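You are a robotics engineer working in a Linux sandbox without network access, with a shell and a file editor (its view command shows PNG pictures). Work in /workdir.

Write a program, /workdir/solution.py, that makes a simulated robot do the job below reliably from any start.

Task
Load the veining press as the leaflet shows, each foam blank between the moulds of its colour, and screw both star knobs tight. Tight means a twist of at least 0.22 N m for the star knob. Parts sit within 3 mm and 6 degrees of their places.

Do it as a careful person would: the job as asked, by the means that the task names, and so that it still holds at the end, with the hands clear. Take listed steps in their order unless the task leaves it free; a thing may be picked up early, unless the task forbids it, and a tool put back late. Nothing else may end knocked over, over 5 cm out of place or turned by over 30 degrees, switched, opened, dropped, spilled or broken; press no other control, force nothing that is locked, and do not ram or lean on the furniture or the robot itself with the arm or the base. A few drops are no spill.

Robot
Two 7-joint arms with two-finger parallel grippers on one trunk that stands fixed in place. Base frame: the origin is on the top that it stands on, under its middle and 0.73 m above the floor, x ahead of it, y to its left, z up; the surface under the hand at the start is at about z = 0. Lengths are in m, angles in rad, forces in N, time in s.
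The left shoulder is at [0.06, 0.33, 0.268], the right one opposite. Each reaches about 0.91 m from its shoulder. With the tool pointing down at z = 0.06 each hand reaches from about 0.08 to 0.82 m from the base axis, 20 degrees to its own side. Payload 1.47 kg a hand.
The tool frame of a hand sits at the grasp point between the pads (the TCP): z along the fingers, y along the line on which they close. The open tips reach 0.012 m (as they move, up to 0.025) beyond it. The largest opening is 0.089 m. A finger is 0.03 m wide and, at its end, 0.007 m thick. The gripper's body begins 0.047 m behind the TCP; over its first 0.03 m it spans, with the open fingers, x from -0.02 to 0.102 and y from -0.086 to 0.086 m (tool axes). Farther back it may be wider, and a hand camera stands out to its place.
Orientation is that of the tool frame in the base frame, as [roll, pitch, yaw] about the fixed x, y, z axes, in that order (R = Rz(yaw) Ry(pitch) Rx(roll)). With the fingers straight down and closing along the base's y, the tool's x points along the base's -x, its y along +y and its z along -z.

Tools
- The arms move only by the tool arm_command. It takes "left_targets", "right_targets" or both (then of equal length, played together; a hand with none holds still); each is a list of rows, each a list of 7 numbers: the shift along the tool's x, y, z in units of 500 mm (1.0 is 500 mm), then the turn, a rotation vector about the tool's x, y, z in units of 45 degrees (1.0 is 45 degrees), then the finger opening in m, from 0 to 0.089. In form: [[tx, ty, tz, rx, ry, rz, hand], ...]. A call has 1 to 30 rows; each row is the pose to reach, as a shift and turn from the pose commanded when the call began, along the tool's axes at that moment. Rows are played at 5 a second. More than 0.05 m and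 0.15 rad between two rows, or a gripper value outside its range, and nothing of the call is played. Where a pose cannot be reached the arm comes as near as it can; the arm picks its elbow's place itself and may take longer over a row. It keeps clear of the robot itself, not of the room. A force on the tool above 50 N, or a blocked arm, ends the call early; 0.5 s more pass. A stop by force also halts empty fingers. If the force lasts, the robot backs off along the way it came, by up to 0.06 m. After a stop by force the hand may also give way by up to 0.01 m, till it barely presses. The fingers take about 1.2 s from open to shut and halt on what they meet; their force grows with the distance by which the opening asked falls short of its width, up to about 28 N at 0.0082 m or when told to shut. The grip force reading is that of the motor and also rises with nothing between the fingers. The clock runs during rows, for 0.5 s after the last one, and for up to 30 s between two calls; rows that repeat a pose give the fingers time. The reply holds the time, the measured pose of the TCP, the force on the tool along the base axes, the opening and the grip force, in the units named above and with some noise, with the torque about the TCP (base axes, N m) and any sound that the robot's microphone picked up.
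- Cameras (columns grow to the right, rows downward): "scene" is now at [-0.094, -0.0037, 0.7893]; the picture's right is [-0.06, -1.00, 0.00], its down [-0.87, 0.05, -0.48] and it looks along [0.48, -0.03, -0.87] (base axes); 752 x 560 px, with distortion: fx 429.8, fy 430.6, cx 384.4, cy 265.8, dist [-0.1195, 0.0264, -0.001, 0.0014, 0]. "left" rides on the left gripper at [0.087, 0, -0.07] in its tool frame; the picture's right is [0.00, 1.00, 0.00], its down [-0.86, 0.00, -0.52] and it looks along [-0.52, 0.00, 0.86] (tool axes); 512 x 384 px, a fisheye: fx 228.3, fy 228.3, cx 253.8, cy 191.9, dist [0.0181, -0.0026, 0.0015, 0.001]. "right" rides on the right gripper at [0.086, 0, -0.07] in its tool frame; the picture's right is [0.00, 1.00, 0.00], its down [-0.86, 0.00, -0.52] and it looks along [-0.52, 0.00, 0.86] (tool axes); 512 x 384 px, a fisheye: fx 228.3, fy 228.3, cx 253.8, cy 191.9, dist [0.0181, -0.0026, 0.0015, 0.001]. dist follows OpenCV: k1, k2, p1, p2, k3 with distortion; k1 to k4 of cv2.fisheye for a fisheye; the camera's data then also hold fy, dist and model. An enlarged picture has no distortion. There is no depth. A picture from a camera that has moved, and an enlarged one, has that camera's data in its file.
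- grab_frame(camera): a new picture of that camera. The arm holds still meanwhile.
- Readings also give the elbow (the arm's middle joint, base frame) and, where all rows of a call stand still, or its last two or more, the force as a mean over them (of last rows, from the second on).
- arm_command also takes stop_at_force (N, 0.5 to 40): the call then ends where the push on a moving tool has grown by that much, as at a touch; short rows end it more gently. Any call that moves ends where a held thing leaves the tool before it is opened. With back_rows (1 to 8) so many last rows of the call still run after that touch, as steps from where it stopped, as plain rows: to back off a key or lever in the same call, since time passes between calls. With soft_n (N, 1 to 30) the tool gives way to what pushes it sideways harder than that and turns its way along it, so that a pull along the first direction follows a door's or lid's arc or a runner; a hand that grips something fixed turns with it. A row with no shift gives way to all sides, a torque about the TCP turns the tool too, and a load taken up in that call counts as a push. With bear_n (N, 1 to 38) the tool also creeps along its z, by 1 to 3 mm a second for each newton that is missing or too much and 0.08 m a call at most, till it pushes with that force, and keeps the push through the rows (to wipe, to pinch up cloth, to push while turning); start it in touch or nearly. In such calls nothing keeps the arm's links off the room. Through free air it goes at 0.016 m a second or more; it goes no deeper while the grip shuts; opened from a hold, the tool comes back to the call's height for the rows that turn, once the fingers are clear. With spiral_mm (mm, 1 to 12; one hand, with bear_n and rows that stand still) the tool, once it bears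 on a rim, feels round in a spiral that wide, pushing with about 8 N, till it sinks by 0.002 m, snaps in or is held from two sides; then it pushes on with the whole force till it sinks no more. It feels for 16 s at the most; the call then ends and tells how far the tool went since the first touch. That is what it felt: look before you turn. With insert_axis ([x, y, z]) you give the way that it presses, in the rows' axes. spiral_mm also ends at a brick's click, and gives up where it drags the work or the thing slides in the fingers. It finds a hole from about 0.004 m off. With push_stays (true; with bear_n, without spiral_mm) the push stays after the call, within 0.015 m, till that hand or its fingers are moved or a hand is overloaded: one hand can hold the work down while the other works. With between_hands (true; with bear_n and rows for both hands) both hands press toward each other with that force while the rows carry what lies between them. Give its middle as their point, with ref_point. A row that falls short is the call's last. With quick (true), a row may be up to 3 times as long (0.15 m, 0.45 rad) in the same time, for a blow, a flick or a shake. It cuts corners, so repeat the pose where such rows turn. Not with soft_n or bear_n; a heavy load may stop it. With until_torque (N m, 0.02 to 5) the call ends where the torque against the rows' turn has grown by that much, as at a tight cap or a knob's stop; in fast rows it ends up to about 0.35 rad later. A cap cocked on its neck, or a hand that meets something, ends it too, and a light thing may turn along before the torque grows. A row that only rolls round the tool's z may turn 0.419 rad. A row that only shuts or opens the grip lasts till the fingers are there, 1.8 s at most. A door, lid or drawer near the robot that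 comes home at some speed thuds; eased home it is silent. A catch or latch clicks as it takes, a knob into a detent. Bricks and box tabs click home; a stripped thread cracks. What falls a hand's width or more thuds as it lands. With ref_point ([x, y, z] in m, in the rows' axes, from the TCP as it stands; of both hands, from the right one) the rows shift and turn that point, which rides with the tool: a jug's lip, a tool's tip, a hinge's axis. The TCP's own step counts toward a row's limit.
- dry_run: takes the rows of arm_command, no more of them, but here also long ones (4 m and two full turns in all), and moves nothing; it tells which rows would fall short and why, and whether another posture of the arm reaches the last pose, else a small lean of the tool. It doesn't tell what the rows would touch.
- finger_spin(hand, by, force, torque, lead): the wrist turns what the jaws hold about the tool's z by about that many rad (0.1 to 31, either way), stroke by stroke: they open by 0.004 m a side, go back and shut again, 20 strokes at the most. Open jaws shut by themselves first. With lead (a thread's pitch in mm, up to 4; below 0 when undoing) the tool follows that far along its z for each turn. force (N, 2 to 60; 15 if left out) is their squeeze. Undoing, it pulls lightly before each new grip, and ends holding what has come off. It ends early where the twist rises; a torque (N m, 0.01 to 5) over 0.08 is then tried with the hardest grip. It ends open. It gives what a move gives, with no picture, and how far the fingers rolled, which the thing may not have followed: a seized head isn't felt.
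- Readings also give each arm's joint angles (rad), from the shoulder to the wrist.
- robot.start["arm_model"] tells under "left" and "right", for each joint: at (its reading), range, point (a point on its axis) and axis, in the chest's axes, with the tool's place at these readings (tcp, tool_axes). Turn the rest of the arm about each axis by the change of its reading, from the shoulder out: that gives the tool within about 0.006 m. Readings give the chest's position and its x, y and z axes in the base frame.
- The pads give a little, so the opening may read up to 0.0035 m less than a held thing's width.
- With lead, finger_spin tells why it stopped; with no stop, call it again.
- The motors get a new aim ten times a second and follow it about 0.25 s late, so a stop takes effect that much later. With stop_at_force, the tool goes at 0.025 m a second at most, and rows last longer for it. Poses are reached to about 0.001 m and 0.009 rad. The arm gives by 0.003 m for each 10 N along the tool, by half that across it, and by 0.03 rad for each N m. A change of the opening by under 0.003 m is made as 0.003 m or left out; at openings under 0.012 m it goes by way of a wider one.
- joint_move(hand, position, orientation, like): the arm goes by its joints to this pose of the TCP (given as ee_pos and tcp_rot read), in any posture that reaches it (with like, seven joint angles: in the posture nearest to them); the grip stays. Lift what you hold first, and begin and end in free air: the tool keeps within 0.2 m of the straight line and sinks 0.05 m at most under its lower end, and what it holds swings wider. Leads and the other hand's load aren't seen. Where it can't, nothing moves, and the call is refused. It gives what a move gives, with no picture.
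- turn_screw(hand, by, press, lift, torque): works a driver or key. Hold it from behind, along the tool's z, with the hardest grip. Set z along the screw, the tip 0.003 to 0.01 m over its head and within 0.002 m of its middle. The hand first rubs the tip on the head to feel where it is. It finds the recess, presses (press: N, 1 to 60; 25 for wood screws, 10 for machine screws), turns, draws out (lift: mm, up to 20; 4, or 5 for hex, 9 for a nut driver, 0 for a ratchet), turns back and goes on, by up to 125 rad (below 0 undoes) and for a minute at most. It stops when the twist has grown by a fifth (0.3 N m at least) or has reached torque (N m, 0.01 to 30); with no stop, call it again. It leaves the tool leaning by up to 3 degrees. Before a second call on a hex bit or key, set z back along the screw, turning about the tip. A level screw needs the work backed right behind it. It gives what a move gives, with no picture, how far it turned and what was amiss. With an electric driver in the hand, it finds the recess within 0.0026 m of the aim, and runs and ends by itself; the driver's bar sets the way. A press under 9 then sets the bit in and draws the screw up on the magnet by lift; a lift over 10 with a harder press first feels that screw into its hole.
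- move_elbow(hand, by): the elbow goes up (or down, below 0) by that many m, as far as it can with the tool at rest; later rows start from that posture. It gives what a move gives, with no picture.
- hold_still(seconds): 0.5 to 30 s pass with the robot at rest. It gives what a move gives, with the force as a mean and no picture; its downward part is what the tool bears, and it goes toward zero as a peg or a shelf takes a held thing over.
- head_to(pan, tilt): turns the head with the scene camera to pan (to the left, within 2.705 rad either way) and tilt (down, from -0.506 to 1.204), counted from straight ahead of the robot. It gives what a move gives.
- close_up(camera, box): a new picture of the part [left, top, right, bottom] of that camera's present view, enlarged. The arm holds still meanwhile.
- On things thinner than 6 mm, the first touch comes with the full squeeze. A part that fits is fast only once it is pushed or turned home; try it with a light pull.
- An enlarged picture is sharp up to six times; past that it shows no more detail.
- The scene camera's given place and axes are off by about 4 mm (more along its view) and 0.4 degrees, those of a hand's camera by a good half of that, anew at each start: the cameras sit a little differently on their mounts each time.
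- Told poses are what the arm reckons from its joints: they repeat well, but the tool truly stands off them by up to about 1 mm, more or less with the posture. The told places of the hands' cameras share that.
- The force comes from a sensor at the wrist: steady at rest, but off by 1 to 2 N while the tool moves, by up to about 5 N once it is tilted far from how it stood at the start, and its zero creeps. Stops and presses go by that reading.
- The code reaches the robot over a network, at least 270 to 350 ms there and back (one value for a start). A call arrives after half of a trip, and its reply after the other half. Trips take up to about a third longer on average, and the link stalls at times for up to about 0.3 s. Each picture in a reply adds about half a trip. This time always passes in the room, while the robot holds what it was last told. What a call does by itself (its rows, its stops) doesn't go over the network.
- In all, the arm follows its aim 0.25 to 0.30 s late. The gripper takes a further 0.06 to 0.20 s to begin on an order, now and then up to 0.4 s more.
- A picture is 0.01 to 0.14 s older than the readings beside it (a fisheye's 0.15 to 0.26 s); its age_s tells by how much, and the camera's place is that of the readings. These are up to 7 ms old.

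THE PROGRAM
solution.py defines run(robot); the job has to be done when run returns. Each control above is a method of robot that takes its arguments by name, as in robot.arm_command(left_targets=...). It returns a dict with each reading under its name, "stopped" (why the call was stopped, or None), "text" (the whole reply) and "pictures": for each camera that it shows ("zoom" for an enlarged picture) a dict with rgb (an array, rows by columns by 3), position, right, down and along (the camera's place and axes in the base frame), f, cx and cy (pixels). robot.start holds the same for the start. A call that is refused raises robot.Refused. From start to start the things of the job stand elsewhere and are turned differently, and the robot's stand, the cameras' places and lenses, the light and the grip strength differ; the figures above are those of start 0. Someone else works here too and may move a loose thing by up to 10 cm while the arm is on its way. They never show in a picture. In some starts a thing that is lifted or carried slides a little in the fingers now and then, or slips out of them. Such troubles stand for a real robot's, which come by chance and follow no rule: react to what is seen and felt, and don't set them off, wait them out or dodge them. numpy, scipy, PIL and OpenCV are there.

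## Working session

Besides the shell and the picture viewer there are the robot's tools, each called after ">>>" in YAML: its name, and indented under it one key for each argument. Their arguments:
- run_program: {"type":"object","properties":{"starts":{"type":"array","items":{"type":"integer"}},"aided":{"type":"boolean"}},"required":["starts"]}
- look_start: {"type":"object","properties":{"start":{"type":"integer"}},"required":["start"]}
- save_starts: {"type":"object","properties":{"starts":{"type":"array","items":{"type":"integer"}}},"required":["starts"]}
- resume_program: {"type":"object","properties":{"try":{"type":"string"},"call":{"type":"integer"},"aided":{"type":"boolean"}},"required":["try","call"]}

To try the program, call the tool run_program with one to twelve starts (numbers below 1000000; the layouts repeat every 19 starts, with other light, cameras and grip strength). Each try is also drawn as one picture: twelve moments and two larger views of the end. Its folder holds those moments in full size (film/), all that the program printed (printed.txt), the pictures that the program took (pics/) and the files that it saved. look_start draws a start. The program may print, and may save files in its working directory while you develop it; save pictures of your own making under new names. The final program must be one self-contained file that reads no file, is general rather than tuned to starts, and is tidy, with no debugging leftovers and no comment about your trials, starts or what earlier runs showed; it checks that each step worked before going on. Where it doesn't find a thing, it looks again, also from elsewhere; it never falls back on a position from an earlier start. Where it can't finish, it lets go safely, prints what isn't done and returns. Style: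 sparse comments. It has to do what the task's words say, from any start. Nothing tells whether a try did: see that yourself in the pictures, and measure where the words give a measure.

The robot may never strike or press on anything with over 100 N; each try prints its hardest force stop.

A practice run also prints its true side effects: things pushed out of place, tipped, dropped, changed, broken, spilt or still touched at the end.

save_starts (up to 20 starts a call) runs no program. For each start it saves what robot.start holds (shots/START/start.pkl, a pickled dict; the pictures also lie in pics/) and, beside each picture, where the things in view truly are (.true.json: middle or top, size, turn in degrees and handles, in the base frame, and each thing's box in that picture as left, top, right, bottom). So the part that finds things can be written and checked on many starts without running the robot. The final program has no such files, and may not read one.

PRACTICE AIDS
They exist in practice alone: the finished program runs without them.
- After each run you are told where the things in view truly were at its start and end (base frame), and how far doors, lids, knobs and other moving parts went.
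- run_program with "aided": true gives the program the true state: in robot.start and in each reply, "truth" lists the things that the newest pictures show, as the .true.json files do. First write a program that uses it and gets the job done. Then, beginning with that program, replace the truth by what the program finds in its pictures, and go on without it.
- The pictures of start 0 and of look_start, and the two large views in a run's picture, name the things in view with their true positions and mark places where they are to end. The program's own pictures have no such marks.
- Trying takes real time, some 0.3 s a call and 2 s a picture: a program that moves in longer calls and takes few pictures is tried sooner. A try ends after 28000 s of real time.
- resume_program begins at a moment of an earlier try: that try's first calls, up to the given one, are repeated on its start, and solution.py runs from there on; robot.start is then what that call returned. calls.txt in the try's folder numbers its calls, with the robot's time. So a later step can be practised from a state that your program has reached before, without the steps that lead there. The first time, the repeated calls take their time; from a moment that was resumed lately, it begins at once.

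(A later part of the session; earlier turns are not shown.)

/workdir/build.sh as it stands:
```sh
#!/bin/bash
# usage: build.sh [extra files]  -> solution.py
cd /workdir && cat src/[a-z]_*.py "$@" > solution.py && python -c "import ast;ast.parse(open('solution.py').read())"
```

```bash
cd /workdir && cat src/d_rig.py
```

```text
# ---------------------------------------------------------------- what is where

PARTS = ['lower leaf mould', 'lower petal mould', 'upper leaf mould', 'upper petal mould', 'bar', 'knob', 'washer',
         'leaf blank', 'petal blank', 'sleeve']
BOARD_TOP = 0.006
TABLE = Solid(box_points((-1, 1), (-1, 1), (-0.1, 0), 2))


def level(T):
    return pose(T[:3, 3], turn(2, yaw_of(T)))


def on_board(T):
    return pose((*T[:2, 3], BOARD_TOP), turn(2, yaw_of(T)))


def righted(shape, T):
    """The same pose, the right way up where the part has no top, and with a level y axis as far as it can."""
    if shape.flip and T[2, 2] < -0.01:
        T = lying(shape, carry(T, shape.middle), T[:3, :3] @ turn(0, math.pi))
    if not shape.period and T[2, 2] < 0.995:
        T = T @ pose(R=turn(2, math.atan2(T[2, 1], T[2, 0])))
    return T


class Rig:
    """The robot and what it knows of the table."""

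    def __init__(self, robot):
        self.robot, self.state = robot, dict(robot.start)
        self.casts = {name: np.zeros(2) for name in ('scene', 'left', 'right')}
        self.scene_correction = np.eye(4)
        self.arms = {name: Arm(self, name) for name in ('left', 'right')}
        self.board = self.base = None
        self.loose, self.seated, self.last_seen = [], {}, {}
        self.surveyed = False

    def call(self, name, **arguments):
        try:
            reply = getattr(self.robot, name)(**arguments)
        except self.robot.Refused as refusal:
            raise Trouble(f'{name} was refused: {refusal}')
        self.state.update(reply)
        return reply

    def close_up(self, camera, lens, uv, half):
        size = np.array(lens['rgb'].shape[1::-1])
        half = half * min(1, (size / 2 / half).min())
        uv = np.clip(uv, half, size - half)
        box = np.concatenate([uv - half, uv + half]).round().astype(int).tolist()
        return self.call('close_up', camera=camera, box=box)['pictures']['zoom']

    def scene(self, point, radius):
        lens = self.robot.start['pictures']['scene']
        view = Shot(lens)
        ray = (view.project(np.asarray(point)) - view.centre) / view.f
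        uv = view.centre + view.f * ray * (1 + lens['dist'][0] * min(ray @ ray, 1))
        half = radius / view.pixel(np.asarray(point)) * np.array([1, view.size[1] / view.size[0]])
        return Shot(self.close_up('scene', lens, uv, half), self.scene_correction, self.casts['scene'])

    @property
    def walls(self):
        """The room that the arms may use; a narrow one until the board is found."""
        x, y = self.board.T[:2, 3] if self.board else (0.32, 0.1)
        return np.array([-1, y - 0.595, 0]), np.array([x + 0.36, 1.2, 2])

    @property
    def zone(self):
        x, y = self.board.T[:2, 3]
        return np.array([0.06, y - 0.58]), np.array([x + 0.3, y + 0.56])

    @property
    def holders(self):
        return Thing(HOLDERS, self.board.T)

    def in_press(self):
        return [Thing(t.shape, self.base.T @ t.T) for t in self.seated.values()]

    def things(self):
        return ([self.base] if self.base else []) + self.in_press() + self.loose

    def obstacles(self, but=None):
        return [s for t in self.things() + [self.holders] if t is not but for s in t.shadows()] if self.board else []

    def blockers(self, but=None):
        return [s for t in self.things() if t is not but for s in t.solids()]

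    def floors(self, point, margin=0.0, but=None):
        """The heights of the tops under a point, or within a margin of it."""
        solids = self.board.solids() + self.holders.solids()[:STANDS] + self.blockers(but)
        tops = [s.corners[:, 2].max() for s in solids]
        return [0.0] + [top for s, top in zip(solids, tops) if (s.planes @ (*point[:2], top - MM, 1)).max() < margin]

    def ground(self, point):
        return BOARD_TOP * (abs(carry(inverse(self.board.T), point)[:2]) < self.board.shape.size[:2] / 2).all()

    def nearer_arm(self, point):
        return self.arms['left' if point[1] > self.board.T[1, 3] - 0.05 else 'right']

    def park(self, arm):
        y = self.board.T[1, 3] if self.board else 0.1
        place = np.array([0.37, y - arm.side * 0.42, 0.3])
        if norm(arm.tool[:3, 3] - place) > 0.03:
            arm.travel(downward(place, math.pi - arm.side * 0.3))
        arm.parked = arm.joints

    def view_from(self, arm, point, height, turned=None):
        """Brings the hand's camera over a point; with turned, from that much farther round."""
        self.park(arm.other)
        poses = [downward((*point[:2], height), k * math.pi / 6) @ pose((0.03 - 0.3 * height, 0, 0)) for k in range(12)]
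        like = turn(2, turned or 0) @ arm.tool[:3, :3]
        costs = [arm.posture(T)[1] + (3 if turned else 0.3) * norm(spin_of(T[:3, :3] @ like.T)) for T in poses]
        arm.travel(poses[int(np.argmin(costs))])

    def missing(self, name):
        held = [arm.held for arm in self.arms.values() if arm.held]
        return SHAPES[name].count - sum(t.shape.name == name for t in self.loose + held + list(self.seated.values()))

    def enter(self, thing):
        """Enters a missing part in the list, unless another thing is known to lie just there."""
        if self.missing(thing.shape.name) > 0 and all(
                norm(t.middle - thing.middle) > 0.014 or abs(t.middle - thing.middle)[2] > 0.011
                or t.shape.radius > 0.1 > thing.shape.radius for t in self.things()):
            self.loose.append(Thing(thing.shape, righted(thing.shape, thing.T)))

    def forget(self, thing):
        self.loose.remove(thing)
        self.last_seen[thing.shape.name] = thing.middle

    def gather(self, shots, names=PARTS):
        """Adds the missing parts that lie in the open in these pictures."""
        for name in names:
            if self.missing(name) > 0:
                taken = self.blockers() + self.holders.solids()[-1:]
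                found = [(*f, shot) for shot in shots for f in detect(shot, SHAPES[name], self.zone, taken)]
                for merit, thing, shot in sorted(found, key=lambda f: -f[0]):
                    self.settle(shot, thing, merit)
                    self.enter(thing)

    def scrutinize(self, shot, shape, seed, but=None):
        """The best pose of a part near a place, however it may have fallen, and its merit."""
        tops = [top for z in (0.01, 0.04) for top in self.floors(shot.ground(shot.project(seed), z), 0.004, but)]
        floors = [0.004]
        for top in sorted(tops):
            floors += [top] * int(floors[-1] + 0.009 < top < 0.07)
        return examine(shot, shape, seed, floors, self.blockers(but), True)

    def comb(self, shots, name):
        """Searches these pictures for a missing part that may have fallen over, or on to something."""
        self.gather(shots, [name])
        shape, leaflet = SHAPES[name], self.holders.solids()[-1]
        for shot in shots:
            places = seeds(shot, shape, self.zone, self.blockers(), 0.009, 0.4)
            places = (p for p in places if not leaflet.hides(shot.eye, p[None])[0])
            for seed in itertools.islice(places, 3 if shape.radius > 0.024 else 8):
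                if self.missing(name) <= 0:
                    return
                merit, T = self.scrutinize(shot, shape, seed)
                if merit > 0.8:
                    self.enter(Thing(shape, T))

    def find_board(self):
        shape = SHAPES['board']
        for radius in (0.62, 0.8, 0.55):
            shot = self.scene((0.35, 0, 0), radius)
            guesses = [pose((0.35, 0, 0), turn(2, a)) for a in np.arange(-8, 9) * 0.04]
            fits = [refine([shot], shape, T, [0.05, 0.05, 1e-4, 1e-4, 1e-4, 0.1], 0.016)
                    for _, T in search(shot, shape, guesses, 0.22)]
            T, found, _ = max(fits, key=lambda f: f[1])
            if found > 0.4:
                self.board = Thing(shape, level(T))
                self.casts['scene'] = self.casts['scene'] + colour_cast(shot, shape, T)
                return
        raise Trouble('the board is not in sight')

    def overview(self):
        """Pictures of the whole table from the head, with the arms out of the way."""
        for arm in self.arms.values():
            self.park(arm)
        if not self.board:
            self.find_board()
        return [self.scene(carry(self.board.T, (-0.055, y, 0)), 0.27) for y in (0, 0.31, -0.33)]

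    def find_base(self, shot):
        """Finds the base, with all that it holds, in a picture from the head."""
        press, best = assembly(SHAPES['base'], self.seated.values()), (0, None)
        middle = self.base.middle if self.base else carry(self.board.T, (-0.04, 0, 0.04))
        for x, y in sorted(itertools.product((0, -0.08, 0.08), (0, -0.08, 0.08, -0.16, 0.16)), key=norm):
            if best[0] < 0.8:
                best = max(best, examine(shot, press, middle + (x, y, 0), [BOARD_TOP]), key=first)
        if best[0] < 0.7:
            raise Moved('the press base is not in sight')
        self.base = Thing(SHAPES['base'], on_board(best[1]))

    def hunt(self, names, thorough=False):
        """Looks for missing parts with the hands' cameras, place by place, until all are found."""
        places = [(x, y) for x in (-0.11, 0.06) for y in (0.34, -0.36, 0.11, -0.13)]
        lost = [name for name in names if self.missing(name) > 0]
        side = 1 if lost and ('mould' in lost[0] or 'blank' in lost[0]) else -1
        for x, y in sorted(places, key=lambda p: (p[1] * side < 0, abs(p[1]) < 0.2)):
            if not any(self.missing(name) > 0 for name in names):
                return
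            point = carry(self.board.T, (x, y, 0))
            arm = self.nearer_arm(point)
            try:
                self.view_from(arm, point, 0.22)
            except Trouble:
                continue
            shots = [arm.look(point, 0.17)]
            self.gather(shots, names)
            for name in names * thorough:
                self.comb(shots, name)

    def calibrate(self, arm):
        """Finds how the hand's camera truly sits, from views of the base."""
        shape, views = SHAPES['base'], []
        self.park(arm.other)
        for x, y, z, yaw in ((-0.07, 0.02, 0.2, 3.14), (0.0, -0.03, 0.135, 1.7), (-0.035, 0.0, 0.135, 3.14),
                             (0.0, 0.03, 0.135, 4.6), (0.02, 0.0, 0.16, 5.8)):
            try:
                arm.travel(downward(carry(self.base.T, (x, y * arm.side, z)), yaw * arm.side))
            except Trouble:
                continue
            shot = arm.look(self.base.middle - 0.02 * UP, 0.135)
            merit, T = track(shot, self.base, 0.025)
            if not merit:
                raise Trouble('the press base has moved')
            self.base.T = on_board(T)
            self.casts[arm.name] = self.casts[arm.name] + 0.6 * colour_cast(shot, shape, T)
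            trace = Trace(shot, shape, T, 0.7 * MM)
            gaps, strength = trace.match(T, 1.0)
            views.append((arm.tool, trace, trace.uv + trace.normals * gaps[:, None], np.sqrt(trace.weight * strength)))
        if len(views) < 3:
            raise Trouble('too few views of the press base')

        def mounted(x):
            return arm.mount @ pose(x[:3], spin(x[3:6])) @ inverse(arm.mount)

        def errors(x):
            base, out = self.base.T @ pose((*x[6:8], 0), turn(2, x[8])), [x[:3] / 0.003, x[3:6] / 0.003]
            for tool, trace, seen, weight in views:
                trace.shot.camera = tool @ mounted(x) @ inverse(tool) @ trace.shot.told
                out.append(((trace.shot.project(carry(base, trace.points)) - seen) * trace.normals).sum(1) * weight)
            return np.concatenate(out)

        fit = least_squares(errors, np.zeros(9), loss='soft_l1', x_scale=MM)
        if np.percentile(abs(fit.fun), 90) > 2 or norm(fit.x[:3]) > 0.012:
            raise Trouble('the views of the press base disagree')
        arm.correction = mounted(fit.x)
        self.base.T = self.base.T @ pose((*fit.x[6:8], 0), turn(2, fit.x[8]))
        return fit

    def survey(self):
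        self.board = self.base = None
        self.loose, self.scene_correction = [], np.eye(4)
        shots = self.overview()
        self.find_base(shots[0])
        self.gather(shots)
        seen = self.base.T.copy()
        for name in ('right', 'left'):
            self.calibrate(self.arms[name])
        shift = self.base.T[:3, 3] - seen[:3, 3]
        if norm(shift) < 0.02:
            self.scene_correction = pose(shift)
            for thing in self.loose + [self.board]:
                thing.T = shifted(thing.T, shift)
        self.hunt(PARTS)
        self.surveyed = True

    def recover(self, name):
        """Searches for a part: where it was last, then from the head, then from the hands."""
        if name in self.last_seen:
            point = self.last_seen.pop(name) * (1, 1, 0)
            arm = self.nearer_arm(point)
            with suppress(Trouble):
                self.view_from(arm, point, 0.18)
                self.comb([arm.look(point, 0.13)], name)
        if self.missing(name) > 0:
            self.comb(self.overview(), name)
        self.hunt([name], True)

    def settle(self, shot, thing, merit):
        """Sets a part flat on what lies under it, where the picture bears that out."""
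        shape, T = thing.shape, thing.T
        uv, others = shot.project(thing.middle), self.blockers(thing)
        for floor in sorted(set(self.floors(thing.middle, 0.012, thing)), reverse=True):
            flat = lying(shape, shot.ground(uv, floor + shape.middle[2]), turn(2, yaw_of(T)))
            under = max(top for top in self.floors(flat[:3, 3], but=thing) if top < floor + 0.012)
            close = abs(T[2, 3] - floor) < 0.012 and T[2, 2] > math.cos(0.2 if shape.radius < 0.1 else 0.015)
            if close and abs(under - floor) < MM:
                flat, found, _ = refine([shot], shape, flat, [0.003, 0.003, 1e-4, 1e-4, 1e-4, 0.05], 1.5 * MM, others)
                if found > min(merit - 0.04, 0.8 if abs(T[2, 3] - floor) < 0.0045 else 0.93):
                    thing.T = flat
                    return

    def inspect(self, arm, target):
        """Measures a part and its neighbours from close by; returns whether it is still there."""
        shape = target.shape
        wide = arm.look(target.middle, max(0.115, shape.radius + 0.03))
        gone = []
        for thing in self.loose:
            near = norm(thing.middle - target.middle) < 0.07 + shape.radius + thing.shape.radius
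            if near and Trace(wide, thing.shape, thing.T, MM, self.blockers(thing)).share > 0.7:
                merit, T = track(wide, thing, others=self.blockers(thing))
                if merit:
                    thing.T = righted(thing.shape, T)
                    self.settle(wide, thing, merit)
                elif thing is not target:
                    gone.append(thing)
        self.loose = [t for t in self.loose if t not in gone]
        self.gather([wide])
        self.loose += [t for t in gone if self.missing(t.shape.name) > 0]
        close = wide if shape.radius > 0.1 else arm.look(target.middle, shape.radius + 0.014)
        merit, T = track(close, target, 0.008, self.blockers(target))
        if merit < 0.9:
            merit, T = max((merit, T), self.scrutinize(close, shape, target.middle, target), key=first)
        if merit < 0.7:
            self.forget(target)
            self.gather([wide], [shape.name])
            return False
        target.T = righted(shape, T)
        self.settle(close, target, merit)
        return True

    def measure_base(self, arm, point=None, radius=0.055):
        """Measures the base past what lies on it and what the hand holds; returns the pictures."""
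        shots = [arm.look(self.base.middle - 0.02 * UP, 0.135)]
        if point is not None:
            shots.append(arm.look(point, radius))
        for shot in shots if arm.held else ():
            shot.blockers += Thing(arm.held.shape, arm.tool @ arm.held.T).solids()
        shape, known = self.base.shape, self.base.T

        def fit(T):
            others = [s for t in self.seated.values() for s in Thing(t.shape, T @ t.T).solids()]
            others += [s for t in self.loose for s in t.solids()]
            T, found, share = refine(shots, shape, T, [0.004, 0.004, 0.001, 0.002, 0.002, 0.04], 3 * MM, others)
            return found * (share > 0.12), level(T)

        best = fit(known)
        if best[0] < 0.88:
            best = max([best] + [fit(on_board(shifted(known, p))) for p in lift(circle(0.003, n=6), 0)], key=first)
        if best[0] < 0.75:
            turned = [known @ pose(R=turn(2, a)) for a in np.arange(-6, 7) * 0.04]
            guesses = search(shots[0], assembly(shape, self.seated.values()), turned, 0.03)
            best = max([best] + [fit(T) for _, T in guesses], key=first)
        if best[0] < 0.6:
            raise Moved('the press base is not where it was')
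        self.base.T = best[1]
        return shots
```

```bash
cd /workdir && cat src/b_vision.py && cat fuzz.py && cat devlog.py && cat lg.sh
```

```text
# ---------------------------------------------------------------- pictures

class Shot:
    """An enlarged picture, with its camera and the solids that stand in its view."""

    def __init__(self, picture, correction=None, cast=(0, 0), blockers=()):
        self.rgb = np.asarray(picture['rgb'], np.float32)
        self.size = np.array(self.rgb.shape[1::-1])
        u, _, v = np.linalg.svd(np.array([picture[k] for k in ('right', 'down', 'along')], float).T)
        self.told = pose(picture['position'], u @ v)
        self.camera = self.told if correction is None else correction @ self.told
        self.f, self.centre = picture['f'], np.array([picture['cx'], picture['cy']])
        self.cast, self.blockers = np.array(cast), list(blockers)
        self.blurs = {}

    @property
    def eye(self):
        return self.camera[:3, 3]

    def project(self, points):
        local = (points - self.eye) @ self.camera[:3, :3]
        return self.f * local[..., :2] / np.maximum(local[..., 2:], 1e-3) + self.centre

    def pixel(self, point):
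        return max((point - self.eye) @ self.camera[:3, 2], 0.01) / self.f

    def ground(self, uv, z):
        uv = np.asarray(uv, float)
        ray = np.concatenate([(uv - self.centre) / self.f, np.ones(uv.shape[:-1] + (1,))], -1) @ self.camera[:3, :3].T
        return self.eye + ray * (z - self.eye[2]) / np.minimum(ray[..., 2:], -1e-3)

    def inside(self, uv, border=3):
        return ((uv > border) & (uv < self.size - 1 - border)).all(-1)

    def blurred(self, level):
        if level not in self.blurs:
            image = cv2.GaussianBlur(self.rgb, (0, 0), 0.8 * level)
            self.blurs[level] = image, float(np.median(norm(image[::4, level:] - image[::4, :-level])))
        return self.blurs[level]

    def chroma(self, rgb):
        light = np.log(rgb + 2)
        return light[..., [0, 2]] - light[..., 1:2] - self.cast

    def clear(self, points, solids):
        seen = self.inside(self.project(points))
        for solid in solids:
            if seen.any():
                seen[seen] = ~solid.hides(self.eye, points[seen])
        return seen


def facing(shot, shape, T, about=None):
    """The edge points that face the camera (all, or about so many), their directions and weights."""
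    eye = carry(inverse(T), shot.eye)
    view = eye - shape.points
    face, other = (view * shape.faces).sum(1) > 0, (view * shape.others).sum(1) > 0
    weight = np.where(face & other, shape.creases, face ^ other)
    keep = np.flatnonzero(weight > 0)
    if about:
        keep = keep[::max(1, len(keep) // about)]
    else:
        for solid in shape.solids:
            keep = keep[~solid.hides(eye, shape.points[keep])]
    return shape.points[keep], shape.tangents[keep], weight[keep]


def directions(shot, points, tangents):
    uv = shot.project(points)
    along = shot.project(points + tangents * 1e-4) - uv
    return uv, along / (norm(along)[:, None] + 1e-12)


class Trace:
    """The picture's edges within reach of a shape's edges."""

    def __init__(self, shot, shape, T, reach, others=()):
        self.shot = shot
        self.pixel = shot.pixel(carry(T, shape.middle))
        points, tangents, weight = facing(shot, shape, T)
        seen = shot.clear(carry(T, points), shot.blockers + list(others))
        self.share = weight[seen].sum() / max(weight.sum(), 1e-9)
        self.points, self.weight = points[seen], weight[seen]
        if not seen.any():
            return
        self.uv, along = directions(shot, carry(T, self.points), tangents[seen] @ T[:3, :3].T)
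        self.normals = along[:, ::-1] * (1, -1)
        self.reach = max(reach / self.pixel, 2.5)
        level = int(np.clip(self.reach / 6, 1, 4))
        image, noise = shot.blurred(level)
        n = math.ceil(2 * self.reach / level) + 2
        steps = np.arange(-n, n + 1) * level / 2
        profile = 0
        for side in np.linspace(-1, 1, 5) * np.clip(0.6 * MM / self.pixel, 1.5, 5):
            at = (self.uv + side * along)[:, None] + self.normals[:, None] * steps[:, None]
            profile = profile + cv2.remap(image, at.astype(np.float32), None, cv2.INTER_LINEAR,
                                          borderMode=cv2.BORDER_REPLICATE) / 5
        slope = norm(profile[:, 2:] - profile[:, :-2])
        a, b, c = slope[:, :-2], slope[:, 1:-1], slope[:, 2:]
        floor = 0.8 + 1.3 * noise
        self.offsets = steps[2:-2] + level / 4 * (a - c) / np.minimum(a - 2 * b + c, -1e-6)
        padded = np.pad(slope, ((0, 0), (5, 5)))
        sharp = b > 1.35 * np.minimum(padded[:, :-12], padded[:, 12:])
        self.strength = ((b > a) & (b >= c) & (b > floor) & sharp) * b / (b + 3 * floor)
        self.strength *= (b / (b.max(1, keepdims=True) + 1e-9)) ** 0.3

    def match(self, T, spread):
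        """Each point's distance (pixels) from the edge that suits it best, and that edge's strength."""
        moved = ((self.shot.project(carry(T, self.points)) - self.uv) * self.normals).sum(1)
        gaps = self.offsets - moved[:, None]
        best = np.arange(len(gaps)), np.argmax(self.strength * np.exp(-0.5 * (gaps / spread) ** 2), 1)
        return gaps[best], self.strength[best]


def refine(shots, shape, T, slack, reach=3 * MM, others=(), axes=np.eye(3)):
    """Fits a pose to the edges; slack is how far it may stray along and about the axes.

    Returns the pose, the share of the edges in view that were found, and the share in view.
    """
    start, centre = T, carry(T, shape.middle)
    prior = np.diag(1 / np.asarray(slack, float) ** 2)
    x = np.zeros(6)

    def placed(x):
        R = spin(axes @ x[3:])
        return pose(centre + axes @ x[:3] + R @ (start[:3, 3] - centre), R @ start[:3, :3])

    for stage in (reach, reach / 2, min(reach / 4, 0.7 * MM)):
        traces = [Trace(shot, shape, T, stage, others) for shot in shots]
        share = max(t.share for t in traces)
        traces = [t for t in traces if len(t.points) >= 8]
        if not traces:
            return T, 0.0, share
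        for shrink in (0.6, 0.45, 0.35, 0.25):
            H, g = prior.copy(), -prior @ x
            for t in traces:
                spread = t.reach * shrink
                gaps, strength = t.match(T, spread)
                points = carry(T, t.points)
                uv = t.shot.project(points)
                pull = np.stack([((t.shot.project(points + d * 1e-5) - uv) * t.normals).sum(1) / 1e-5
                                 for d in np.eye(3)], 1)
                J = np.hstack([pull @ axes, np.cross(points - carry(T, shape.middle), pull) @ axes])
                w = t.weight * strength / (1 + (gaps / spread) ** 2) ** 2 / (0.5 + (0.25 * MM / t.pixel) ** 2 + spread ** 2)
                H += J.T @ (J * w[:, None])
                g += J.T @ (gaps * w)
            x = x + np.linalg.solve(H, g)
            T = placed(x)
    found = total = 0
    for t in traces:
        tolerance = max(1.0, 0.45 * MM / t.pixel)
        gaps, strength = t.match(T, tolerance)
        found += t.weight @ ((strength > 0) / (1 + (gaps / tolerance) ** 4))
        total += t.weight.sum()
    return T, found / total, share


def colours(shot, shape, T, others=()):
    """The chroma of each of the shape's patches in view: as seen, and as drawn."""
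    pairs = []
    for colour, points in shape.paints:
        if T[2, 2] < 0.5:
            points = (points - shape.middle) * (0.8, 0.8, 0.4) + shape.middle
            colour = shape.paints[0][0]
        points = carry(T, points)
        points = points[shot.clear(points, shot.blockers + list(others))]
        if len(points) >= 4:
            uv = shot.project(points).round().astype(int)
            pairs.append((np.median(shot.chroma(shot.blurred(1)[0][uv[:, 1], uv[:, 0]]), 0), np.array(COLOURS[colour])))
    return pairs


def colour_miss(shot, shape, T, others=()):
    """How far the patches' colours are from the drawing's, with allowance for gloss."""
    return max((norm(seen - drawn * np.clip(seen @ drawn / (drawn @ drawn), 0.55, 1.2))
                for seen, drawn in colours(shot, shape, T, others)), default=1.0)


def colour_cast(shot, shape, T):
    return next((seen - drawn for seen, drawn in colours(shot, shape, T)), 0)


def veins(shot, points):
    """How strongly thin dark lines show between these points, against the picture's grain."""
    light = shot.blurred(1)[0].mean(2)
    dips = cv2.GaussianBlur(light, (0, 0), 1.2 * MM / shot.pixel(points.mean(0))) - light
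    mask = np.zeros(light.shape, np.uint8)
    cv2.fillConvexPoly(mask, cv2.convexHull(shot.project(points).round().astype(np.int32)), 1)
    if mask.sum() < 200:
        return np.inf
    low, middle, high = np.percentile(dips[mask > 0], (1, 50, 99))
    return (high + low - 2 * middle) / np.median(light[mask > 0])


def search(shot, shape, poses, span):
    """Slides each pose level by up to span; returns the best few, by how the edges' directions agree."""
    centre = carry(poses[0], shape.middle)
    pixel = shot.pixel(centre)
    scale = max(shape.grain / pixel, 1.0)
    slide = math.ceil(span / pixel / scale)
    half = math.ceil(1.4 * shape.radius / pixel / scale)
    origin = shot.project(centre)
    grid = np.arange(-half - slide, half + slide + 1) * scale
    at = (origin + np.stack(np.meshgrid(grid, grid), -1)).astype(np.float32)
    image, noise = shot.blurred(max(1, round(scale)))
    crop = cv2.remap(image, at, None, cv2.INTER_LINEAR, borderMode=cv2.BORDER_REPLICATE)
    gx, gy = (cv2.Sobel(crop, -1, *d) / 8 for d in ((1, 0), (0, 1)))
    xx, yy, xy = (gx * gx).sum(2), (gy * gy).sum(2), (gx * gy).sum(2)
    field = np.dstack([xx - yy, 2 * xy]) / (xx + yy + (2.5 + 2 * noise) ** 2)[..., None]
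    field = cv2.GaussianBlur(field * shot.inside(at)[..., None], (0, 0), 0.9)
    windows = sliding_window_view(field, (2 * slide + 1,) * 2, (0, 1))
    results = []
    for T in poses:
        points, tangents, weight = facing(shot, shape, T, 70)
        uv, along = directions(shot, carry(T, points), tangents @ T[:3, :3].T)
        u, v = np.clip(((uv - origin) / scale).round().astype(int) + half, 0, 2 * half).T
        wanted = np.stack([along[:, 1] ** 2 - along[:, 0] ** 2, -2 * along[:, 0] * along[:, 1]], 1)
        wanted *= weight[:, None] / weight.sum()
        score = np.tensordot(wanted.astype(np.float32), windows[v, u], 2)
        j, i = np.unravel_index(score.argmax(), score.shape)
        middle = carry(T, shape.middle)
        found = shot.ground(shot.project(middle) + (np.array([i, j]) - slide) * scale, middle[2])
        results.append((float(score[j, i]), shifted(T, found - middle)))
    results.sort(key=lambda r: -r[0])
    best = []
    for score, T in results:
        if score > 0.75 * results[0][0] and all(norm(spin_of(T[:3, :3] @ B[:3, :3].T)) > 0.3 for _, B in best):
            best.append((score, T))
    return best[:3]


def likeness(shot, shape, points):
    """How well the picture's colour at these places suits the shape."""
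    uv = shot.project(points)
    inside = shot.inside(uv)
    rgb = cv2.remap(shot.blurred(1)[0], uv.astype(np.float32), None, cv2.INTER_LINEAR)
    main = shape.paints[0][0]
    width = 0.09 if main in ('white', 'board') else 0.17
    like = np.max([np.exp(-0.5 * (norm(shot.chroma(rgb) - COLOURS[c]) / width) ** 2) for c, _ in shape.paints], 0)
    if main in ('white', 'board') and inside.any():
        light = rgb.mean(2)
        dark, bright = np.percentile(light[inside], (10, 99))
        like *= (light > dark + 0.3 * (bright - dark)) == (main == 'white')
    return like * inside


def search_span(shape):
    return max(0.016, 0.22 * shape.size[1])


def lying(shape, middle, R):
    """The pose of a shape with its middle at that place."""
    return pose(middle - R @ shape.middle, R)


def standing(shape, R):
    """How high the middle of a shape that is turned so is over the floor."""
    return -((shape.corners - shape.middle) @ R[2]).min()


def rest_poses(shot, shape, seed, floor, thorough):
    """Lists of poses in which a part may lie there; thorough ones have it fallen over or leaning."""
    for R in shape.rests:
        upright, flat = R[2, 2] > 0.5, abs(R[2, 2]) > 0.5
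        if (flat and not upright and shape.flip) or not (upright or thorough or shape.flip):
            continue
        period = shape.period if flat else 2 * math.pi
        n = max(1, math.ceil(period * shape.radius / (4.5 * shape.grain)))
        leans = [np.zeros(3)]
        if thorough and flat:
            most = 0.36 if shape.radius > 0.1 else 0.75
            leans += [*lift(circle(most / 2.2, n=8), 0), *lift(circle(most, n=12), 0)]
        poses = []
        for lean, k in itertools.product(leans, range(n)):
            turned = spin(lean) @ turn(2, period * (k / n - 0.5)) @ R
            poses.append(lying(shape, shot.ground(shot.project(seed), floor + standing(shape, turned)), turned))
        yield poses[:n]
        if poses[n:]:
            yield poses[n:]


def judge(shot, shape, T, others=()):
    """Refines a guess; returns its merit (0 where it is not this shape) and its pose."""
    near = norm(T[:3, 3] - shot.eye) < 0.45
    tilt = 0.15 if near or shape.name == 'bar' or 0.1 < abs(T[2, 2]) < 0.99 else 0.03
    slack = [0.01, 0.01, 0.008 if near else 0.002, tilt, tilt, 0.2]
    T, found, share = refine([shot], shape, T, slack, max(3 * MM, 4 * shape.grain), others)
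    if shape.name == 'bar':
        T, found, share = refine([shot], shape, T, slack, 4 * shape.grain, others)
    sunk = carry(T, shape.corners)[:, 2].min() < -0.005
    if share < 0.55 or found < 0.72 or sunk or colour_miss(shot, shape, T, others) > 0.23:
        return 0.0, T
    return found * (0.8 + 0.2 * share), T


def track(shot, thing, span=0.014, others=()):
    """Finds a thing again near its last place; returns the merit and the pose."""
    shape, best = thing.shape, judge(shot, thing.shape, thing.T, others)
    if best[0] < 0.9:
        turns = np.arange(-3, 4) * 4 * shape.grain / shape.radius
        poses = [lying(shape, thing.middle, turn(2, a) @ thing.T[:3, :3]) for a in turns]
        for _, T in search(shot, shape, poses, span)[:2]:
            best = max(best, judge(shot, shape, T, others), key=first)
    return best


def examine(shot, shape, seed, floors, others=(), thorough=False):
    """The best pose of a shape near a place, and its merit; an upright one goes before others that fit as well."""
    results = [(0.0, None)]
    for floor in floors:
        for poses in rest_poses(shot, shape, seed, floor, thorough):
            for score, T in search(shot, shape, poses, search_span(shape)):
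                if score > 0.4:
                    merit, T = judge(shot, shape, T, others)
                    odd = thorough and T[2, 2] < 0.9
                    results.append((merit * min(1, 0.65 + 0.55 * score) - 0.04 * odd, T))
            if max(r[0] for r in results) > 0.95:
                break
    return max(results, key=first)


def seeds(shot, shape, zone, taken, floor, dim=0.0):
    """The places in the zone that have the shape's colour, best first; things taken are dimmed."""
    low, high = zone
    cell, level = 3 * shape.grain, floor + min(shape.size[2] / 2, 0.016 if shape.radius < 0.1 else 0.006)
    xs, ys = np.arange(low[0], high[0], cell), np.arange(low[1], high[1], cell)
    points = np.stack(np.broadcast_arrays(xs[:, None], ys[None], level), -1)
    like = likeness(shot, shape, points)
    untried, free, done = np.ones_like(like), np.ones_like(like), 0
    while True:
        for solid in taken[done:]:
            corners = shot.ground(shot.project(solid.corners), level)[:, :2]
            corners = ((corners - low) / cell)[:, ::-1].clip(-1e4, 1e4).round().astype(np.int32)
            cv2.fillConvexPoly(free, cv2.convexHull(corners), dim)
        done = len(taken)
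        heat = cv2.GaussianBlur(like * free, (0, 0), max(shape.size[:2]) / 4 / cell, borderType=cv2.BORDER_CONSTANT)
        i, j = np.unravel_index((heat * untried).argmax(), heat.shape)
        if heat[i, j] * untried[i, j] < (0.15 if dim else 0.25) * min(shape.size[:2]) / max(shape.size[:2]):
            return
        cv2.circle(untried, (int(j), int(i)), round(search_span(shape) / cell), 0, -1)
        yield points[i, j]


def detect(shot, shape, zone, taken, floor=0.009):
    """All that look like this shape in the zone, beside the solids taken, as (merit, thing)."""
    found, taken = [], list(taken)
    for seed in itertools.islice(seeds(shot, shape, zone, taken, floor), 30):
        merit, T = examine(shot, shape, seed, [floor])
        if merit > 0.72:
            found.append((merit, Thing(shape, T)))
            if merit > 0.85:
                taken += found[-1][1].solids()
    return found
"""kinematic dry run of the whole job with perfect sight. usage: fuzz.py LEVEL seed..."""
from t4 import *
import multiprocessing, traceback
LIM=np.array([[-3.05,-2.02,-3.05,-.05,-3.05,-1.65,-3.05],[3.05,2.05,3.05,3.15,3.05,3.1,3.05]])
def fk(side,q): p,R,_=links(side,q[None]); return pose(p[0],R[0])
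def err(A,B): return np.concatenate([B[:3,3]-A[:3,3],.2*spin_of(B[:3,:3]@A[:3,:3].T)])
def ik(side,q,T,n=4):
    for it in range(n):
        A=fk(side,q); e=err(A,T)
        if norm(e)<1e-5: break
        J=np.stack([err(A,fk(side,q+1e-5*d))/1e-5 for d in np.eye(7)],1)
        q=np.clip(q+J.T@np.linalg.solve(J@J.T+1e-5*np.eye(6),e),*LIM)
    return q
class Sim:
    Refused=Ref
    def __init__(s,i):
        s.start=pickle.load(open(f'shots/{i}/start.pkl','rb')); s.q={h:np.array(s.start[h+'_joint angles']) for h in('left','right')}; s.width=0; s.held={'left':0,'right':0}; s.notes=[]; s.minroom=1; s.n=0
    def reply(s,h):
        T=fk(1 if h=='right' else -1,s.q[h]); s.n+=1
        return {h+'_ee_pos':T[:3,3],h+'_tcp_rot':Rotation.from_matrix(T[:3,:3]).as_euler('xyz'),h+'_joint angles':s.q[h],'stopped':None}
    def joint_move(s,hand,position,like,orientation):
        side=1 if hand=='right' else -1; q=s.q[hand]+np.linspace(0,1,30)[:,None]*(np.array(like)-s.q[hand]); p=links(side,q)[0]
        line=p[0]+np.linspace(0,1,60)[:,None]*(p[-1]-p[0])
        if norm(p[:,None]-line).min(1).max()>.2 or p[:,2].min()<min(p[0,2],p[-1,2])-.05: raise Ref('no way')
        s.q[hand]=ik(side,np.array(like),pose(position,Rotation.from_euler('xyz',orientation).as_matrix()),8); return s.reply(hand)
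    def arm_command(s,**k):
        h='left' if 'left_targets' in k else 'right'; side=1 if h=='right' else -1; T0=s.job.rig.arms[h].aim; q=s.q[h]; rows=k[h+'_targets']
        assert len(rows)<=30
        for r in rows:
            T=T0@pose(np.array(r[:3])*.5,spin(np.array(r[3:6])*math.pi/4))
            q=ik(side,q,T)
            a=s.job.rig.arms[h]; s.minroom=min(s.minroom,a.room(q[None],s.q[a.other.name])[0])
        s.q[h]=q; o=rows[-1][6]; w=s.width
        return {**s.reply(h),h+'_gripper_width':max(o,w),h+'_finger_force':20.*(o<w)}
def scatter(rig,rng,level):
    notes=[]
    for t in rng.permutation(rig.loose)[:3*(level>0)]:
        sh=t.shape
        for _ in range(200):
            R=sh.rests[rng.integers(len(sh.rests))] if level>1 else np.eye(3)
            R=turn(2,rng.uniform(-3.2,3.2) if sh.radius<.1 else yaw_of(t.T)+rng.uniform(-.4,.4))@R
            a=rng.uniform(0,7); p=t.middle*(1,1,0)+np.array([math.cos(a),math.sin(a),0])*rng.uniform(.02,.1)
            T=lying(sh,p+(rig.ground(p)+standing(sh,R))*UP,R); P=carry(T,sh.points)
            if len({rig.ground(c) for c in carry(T,sh.corners)[::3]})==1 and clearance(P,rig.obstacles(t))>.003 and all(clearance(o.corners,Thing(sh,T).shadows())>0 for o in rig.obstacles(t)) and min(norm(P[:,:2]-SHOULDER[:2]*(1,s)).min() for s in(1,-1))>.09:
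                t.T=righted(sh,T); notes.append(f"{sh.name}{(t.middle[:2]*1000).round()}u{T[2,2]:.0f}"); break
    return notes
def setup(level,seed):
    sim=Sim(seed%19); job=sim.job=Job(sim); rig=job.rig
    for a in rig.arms.values(): rig.park(a)
    truth(rig,seed%19); rig.surveyed=True
    for a in rig.arms.values(): rig.park(a)
    notes=scatter(rig,np.random.default_rng(seed),level)
    rig.inspect=lambda arm,t:True; rig.measure_base=lambda *a,**k:[None,None]; job.measure_mould=lambda *a:None; job.measure_hold=lambda arm:1
    job.view_seat=lambda arm,seat:rig.seated[seat].T if seat in rig.seated else job.seat_pose(seat)
    job.feel_floor=lambda arm,T,w:arm.move(shifted(T,.0008*UP))
    gone=[]; forget=rig.forget; rig.forget=lambda t:(gone.append(t),forget(t))
    job.find=lambda seat:(rig.loose.extend(gone),gone.clear(),rig.last_seen.clear())
    approach=job.approach; out=[]
    def ap(plan):
        sim.width=0; plan=approach(plan); sim.width=plan.grasp.width; L=lean(plan.thing.T@plan.grasp.T)
        out.append(''.join(w[0] for w in plan.thing.shape.name.split())+plan.arm.name[0].upper()+(f'{math.degrees(L):.0f}' if L>.1 else '')); return plan
    job.approach=ap
    def screw(seat):
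        sim.width=0; job.reach_knob(rig.arms['left'],seat); rig.arms['left'].roll(STROKE,.4); job.rise(rig.arms['left']); job.tight.append(seat)
    job.screw=screw
    return sim,job,notes,out
def one(a):
    import tv
    level,seed=a; t0=time.process_time(); msgs=[]; import builtins
    tv.print=lambda *a:msgs.append(' '.join(map(str,a)))
    try:
        sim,job,notes,out=setup(level,seed)
        try: job.work(); ok=1
        except Trouble as t: ok=0
    except Exception: return seed,0,traceback.format_exc()[-600:],1
    finally: tv.print=builtins.print
    m=' | '.join(f'{k.replace("placing the ","")} x{len(list(g))}' for k,g in itertools.groupby(msgs))
    return seed,ok,f"{' '.join(out)} room {sim.minroom*1000:.0f} {time.process_time()-t0:.0f}s"+(f" {notes} {m}" if m else ''),bool(m) or sim.minroom<0.002
if __name__=='__main__':
    level=int(sys.argv[1]); a,b=map(int,sys.argv[2].split('-'))
    with multiprocessing.Pool() as pool: res=pool.map(one,[(level,s) for s in range(a,b+1)],1)
    for seed,ok,text,odd in [r for r in res if r[3] or not r[1] or len(sys.argv)>3][:19 if len(sys.argv)>3 and "Traceback" not in res[0][2] else 8]:
        if odd or not ok or len(sys.argv)>3: print(seed,'OK' if ok else 'FAIL',text[:420])
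    print(sum(r[1] for r in res),'of',len(res))


# ---- development logging
import pickle, time, traceback, functools, base64
np.set_printoptions(precision=2, suppress=True, linewidth=200)
LOG = open('dev.txt', 'w')
REC = []
NOW = [0, 0.0]
def dlog(*a):
    print(f'{NOW[0]:4d} {NOW[1]:6.1f}', *a, file=LOG, flush=True)
def dsc(T): return f'{T[:3,3]*1000} r{spin_of(T[:3,:3])*1000}'
def wrapm(cls, name, after):
    f = getattr(cls, name)
    @functools.wraps(f)
    def g(self, *a, **k):
        r = f(self, *a, **k)
        try: after(self, r, *a, **k)
        except Exception as e: dlog('logerr', name, repr(e))
        return r
    setattr(cls, name, g)
class Recorder:
    def __init__(s, robot): s.robot = robot; s.start = robot.start; s.Refused = robot.Refused
    def __getattr__(s, name):
        def f(**k):
            NOW[0] += 1
            try: r = getattr(s.robot, name)(**k)
            except s.Refused as e:
                REC.append((name, k, str(e))); dlog('REFUSED', name, e); raise
            NOW[1] = r.get('time_s', NOW[1])
            REC.append((name, k, {**r, 'pictures': {c: {a: b for a, b in p.items() if a != 'rgb'} for c, p in r.get('pictures', {}).items()}}))
            if name != 'close_up':
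                for h in ('left', 'right'):
                    if k.get('hand') == h or h + '_targets' in k:
                        o = {a: b for a, b in k.items() if a not in ('hand', 'position', 'orientation', 'like') and 'targets' not in a}
                        dlog('  .', name[:5], h[0], len(k.get(h + '_targets', [])) or '', o or '', np.array(r[h + '_ee_pos']) * 1000, 'q', np.array(r[h + '_joint angles']), 'F', r[h + '_wrist_force'], 'Mz', r[h + '_moment'][2], 'w', r[h + '_gripper_width'], r[h + '_finger_force'], (r['stopped'] or '')[:110])
            return r
        return f
wrapm(Rig, 'gather', lambda s, r, *a, **k: dlog('gather', a[1:] if len(a) > 1 and len(a[1]) < 5 else '', 'missing', [n for n in PARTS if s.missing(n) > 0]))
wrapm(Rig, 'survey', lambda s, r: [dlog('thing', t.shape.name, dsc(t.T)) for t in [s.board] + s.things()] + [dlog('casts', s.casts, 'scene', s.scene_correction[:3, 3] * 1000)])
wrapm(Rig, 'calibrate', lambda s, r, arm: dlog('calib', arm.name, r.x * 1000, 'med', np.percentile(abs(r.fun), (50, 90)), dsc(s.base.T)))
wrapm(Rig, 'inspect', lambda s, r, arm, t: dlog('inspect', t.shape.name, r, dsc(t.T)))
wrapm(Rig, 'measure_base', lambda s, r, *a, **k: dlog('base', dsc(s.base.T)))
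wrapm(Handler, 'pick', lambda s, p, *a, **k: dlog('picked', p.thing.shape.name, p.arm.name, 'cost', round(p.cost, 2), 'lean', round(lean(p.thing.T @ p.grasp.T), 2), 'open', round(p.opening, 4), 'hold', dsc(p.arm.held.T)))
wrapm(Handler, 'measure_hold', lambda s, r, arm: dlog('hold', round(r, 2), dsc(inverse(pose(R=DOWN)) @ arm.held.T)))
wrapm(Job, 'view_seat', lambda s, r, arm, seat: dlog('SEAT', seat.name, None if r is None else dsc(inverse(s.seat_pose(seat)) @ r)))
wrapm(Handler, 'shift', lambda s, r, t: dlog('SHIFT', t.shape.name, r))
wrapm(Rig, 'scrutinize', lambda s, r, shot, shape, *a: dlog('scrutinize', shape.name, round(r[0], 2), r[1] is not None and dsc(r[1])))
wrapm(Job, 'measure_knob', lambda s, r, arm, seat: dlog('knob', dsc(s.rig.seated[seat].T)))
wrapm(Job, 'tighten', lambda s, r, arm, idle: dlog('TIGHT', r, idle, arm.reading('moment')))
_veins = veins
def veins(*a):
    v = _veins(*a); dlog('veins', round(v, 4)); return v
wrapm(Arm, 'move', lambda s, r, T, **k: dlog('    miss', (s.tool[:3, 3] - T[:3, 3]) * 1000, spin_of(s.tool[:3, :3] @ T[:3, :3].T) * 1000))
STATES = {}
def dump(job):
    r = job.rig; seats = job.seats
    tt = lambda t: (t.shape.name, t.T.copy()) if t else None
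    STATES[NOW[0]] = dict(board=tt(r.board), base=tt(r.base), loose=[tt(t) for t in r.loose], seated={seats.index(s): tt(t) for s, t in r.seated.items()},
        casts=dict(r.casts), scene=r.scene_correction, arms={n: (a.correction, a.aim, a.opening, tt(a.held), a.held_width, a.parked) for n, a in r.arms.items()})
def restore(job, st):
    r = job.rig; seats = job.seats
    tt = lambda t: Thing(SHAPES[t[0]], t[1]) if t else None
    r.board, r.base, r.loose = tt(st['board']), tt(st['base']), [tt(t) for t in st['loose']]
    r.seated = {seats[i]: tt(t) for i, t in st['seated'].items()}
    r.casts, r.scene_correction = st['casts'], st['scene']; r.surveyed = True
    for n, a in r.arms.items():
        a.correction, a.aim, a.opening, h, a.held_width = st['arms'][n][:5]; a.held = tt(h)
        y = r.board.T[1, 3]
        a.parked = st['arms'][n][5] if len(st['arms'][n]) > 5 else a.posture(downward((0.37, y - a.side * 0.42, 0.3), math.pi - a.side * 0.3))[0]
def marked(cls, name):
    f = getattr(cls, name)
    def g(self, *a, **k):
        dump(self); dlog('MARK', name, *[getattr(x, 'name', '') for x in a]); return f(self, *a, **k)
    setattr(cls, name, g)
for _n in ('fill', 'screw', 'regroup'):
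    if hasattr(Job, _n): marked(Job, _n)
RESUME = None
_init = Job.__init__
def init(self, robot):
    if RESUME:
        start, st, call = pickle.loads(base64.b64decode(RESUME))
        for p in start['pictures'].values(): p['rgb'] = np.zeros(p['rgb'], np.uint8)
        now = robot.start; robot.start = start; NOW[0] = call
    _init(self, robot)
    if RESUME:
        self.rig.state.update(now); restore(self, st)
    JOBS.append(self)
JOBS = []
Job.__init__ = init
_print = print
_run = run
def run(robot):
    global print
    def print(*a, **k):
        if 'file' not in k: dlog('PRINT', *a)
        if 'file' in k or ':' not in a[0] or 'Traceback' in a[0]: _print(*a, **k)
    t0 = time.process_time()
    try: _run(Recorder(robot))
    except Exception:
        print(traceback.format_exc()[-1500:])
    finally:
        if JOBS: dump(JOBS[0])
        pickle.dump((JOBS[0].rig.robot.start, REC), open('rec.pkl', 'wb')); pickle.dump(STATES, open('states.pkl', 'wb'))
        _print('calls', NOW[0], 'time', NOW[1], 'cpu', round(time.process_time() - t0))
#!/bin/bash
# lg.sh RUN [from-call to-call [width]]: short log, or the full one in a range of calls (Q=1 keeps joints)
f=/workdir/runs/${1%%_*}_start${1##*_}/dev.txt
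if [ -z "$2" ]; then grep 'PRINT\|SHIFT\|TIGHT\|REFUSED' $f | sed 's/  */ /g' | uniq -f2 | cut -c1-130
else awk -v a=$2 -v b=$3 '$1>=a && $1<=b' $f | grep -v ' miss ' | sed 's/stop_at_force/saf/; s/  */ /g; s/stopped in row//' | { [ -z "$Q" ] && sed 's/q \[[^]]*\] //' || cat; } | uniq -f2 | cut -c1-${4:-150}; fi
```

```bash
cd /workdir && ./lg.sh 012_9; ./lg.sh 012_10; grep -n 'MARK screw' runs/012_start9/dev.txt; tail -32 runs/012_start9/dev.txt | grep -v ' miss ' | sed 's/q \[[^]]*\] //; s/  */ /g' | cut -c1-150; ./build.sh devlog.py; cat runs/012_start9/printed.txt | tail -5
```

```text
 29 71.2 PRINT placing the lower leaf mould: there is no clear way
 235 401.1 PRINT placing the washer: the fingers missed the washer
 352 654.9 TIGHT True 0.0 [ 0.08 -0.13 0.4 ]
 394 777.1 TIGHT True 0.0 [-0.56 -0.15 0.44]
 407 793.5 TIGHT True 0.0 [-0.07 -0.12 0.36]
 412 801.3 PRINT The press is loaded and both knobs are tight.
 381 726.4 TIGHT True -0.02 [-0.19 0. 0.39]
 433 860.2 TIGHT False 0.0 [-0.1 -0.03 0.03]
 458 907.4 TIGHT True -0.01 [ 0.08 -0.18 0.36]
 471 924.9 TIGHT True -0.01 [-0.28 -0.02 0.35]
 476 933.5 PRINT The press is loaded and both knobs are tight.
436: 313  529.2 MARK screw knob
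486: 356  657.7 MARK screw knob
535: 398  779.9 MARK screw knob
 393 775.7 . arm_c l 4 [ 333.3 -145.6 95.7] F [-2.6, 1.1, -0.4] Mz 0.47 w 0.034 27.8 
 394 777.1 . arm_c l 3 [ 333.3 -145.6 95.6] F [-2.7, 2.8, 0.8] Mz 0.44 w 0.034 28.1 
 394 777.1 TIGHT True 0.0 [-0.56 -0.15 0.44]
 395 778.5 . arm_c l 1 [ 333.8 -145.5 95.8] F [-0.5, 0.1, 0.0] Mz 0.0 w 0.0496 0.1 
 396 779.9 . arm_c l 3 [ 333.7 -145.7 134.5] F [-0.7, -0.2, -0.6] Mz 0.0 w 0.0496 0.0 
 398 779.9 base [331.8 -51.8 5.75] r[ 0. 0. -9.1]
 398 779.9 SEAT knob [ 0.37 -0.61 -7.78] r[ 0.66 -2.2 630.45]
 398 779.9 knob [ 0.37 -95.61 61.22] r[ 0. 0. 630.45]
 398 779.9 MARK screw knob
 399 783.1 . joint l [332.7 44. 134.8] F [-0.9, 0.0, -0.9] Mz -0.01 w 0.0496 0.0 
 401 783.1 base [331.9 -53.01 6.1 ] r[ 0. 0. -10.34]
 401 783.1 SEAT knob [-0.15 0.74 -7.83] r[ 2.39 -2.22 708.98]
 401 783.1 knob [-0.15 95.74 61.17] r[ 0. 0. -338.22]
 402 785.5 . arm_c l 1 [332.9 42.3 129.6] F [-0.3, -0.1, -0.3] Mz 0.0 w 0.0496 0.0 
 403 787.6 . arm_c l 2 {'stop_at_force': 5} [332.7 42.2 98.7] F [-0.5, -0.2, -0.4] Mz 0.0 w 0.0496 0.0 
 404 789.2 . arm_c l 1 [334.3 42.5 98.9] F [2.6, 0.5, -0.5] Mz 0.0 w 0.0336 27.0 
 405 790.5 . arm_c l 22 {'until_torque': 0.08} [334.2 42.5 98.9] F [-0.4, 0.5, 0.4] Mz -0.48 w 0.0336 28.3 stopped in row 3 (left hand): the torque gr
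 406 792.1 . arm_c l 4 [334.2 42.5 98.9] F [-1.2, -0.2, -0.3] Mz 0.49 w 0.0336 27.8 
 407 793.5 . arm_c l 3 [334.2 42.5 98.9] F [-1.1, -0.2, -0.7] Mz 0.36 w 0.0336 28.3 
 407 793.5 TIGHT True 0.0 [-0.07 -0.12 0.36]
 408 794.9 . arm_c l 1 [334.2 42.5 98.8] F [-0.7, 0.1, -0.5] Mz 0.0 w 0.05 0.0 
 409 796.3 . arm_c l 3 [334. 42.4 134.7] F [-0.8, -0.1, -0.4] Mz -0.01 w 0.05 0.1 
 411 796.3 base [331.67 -52.85 5.7 ] r[ 0. 0. -9.84]
 411 796.3 SEAT knob [-0.12 0.51 -7.58] r[ 3.64 -2.31 -381.73]
 411 796.3 knob [-0.12 95.51 61.42] r[ 0. 0. -381.73]
 411 796.3 MARK regroup 
 412 801.3 . joint l [369.7 371.8 300.3] F [-0.7, -0.1, -0.7] Mz 0.0 w 0.05 0.1 
 412 801.3 PRINT The press is loaded and both knobs are tight.
placing the lower leaf mould: there is no clear way
placing the washer: the fingers missed the washer
The press is loaded and both knobs are tight.
calls 412 time 801.3 cpu 41
```

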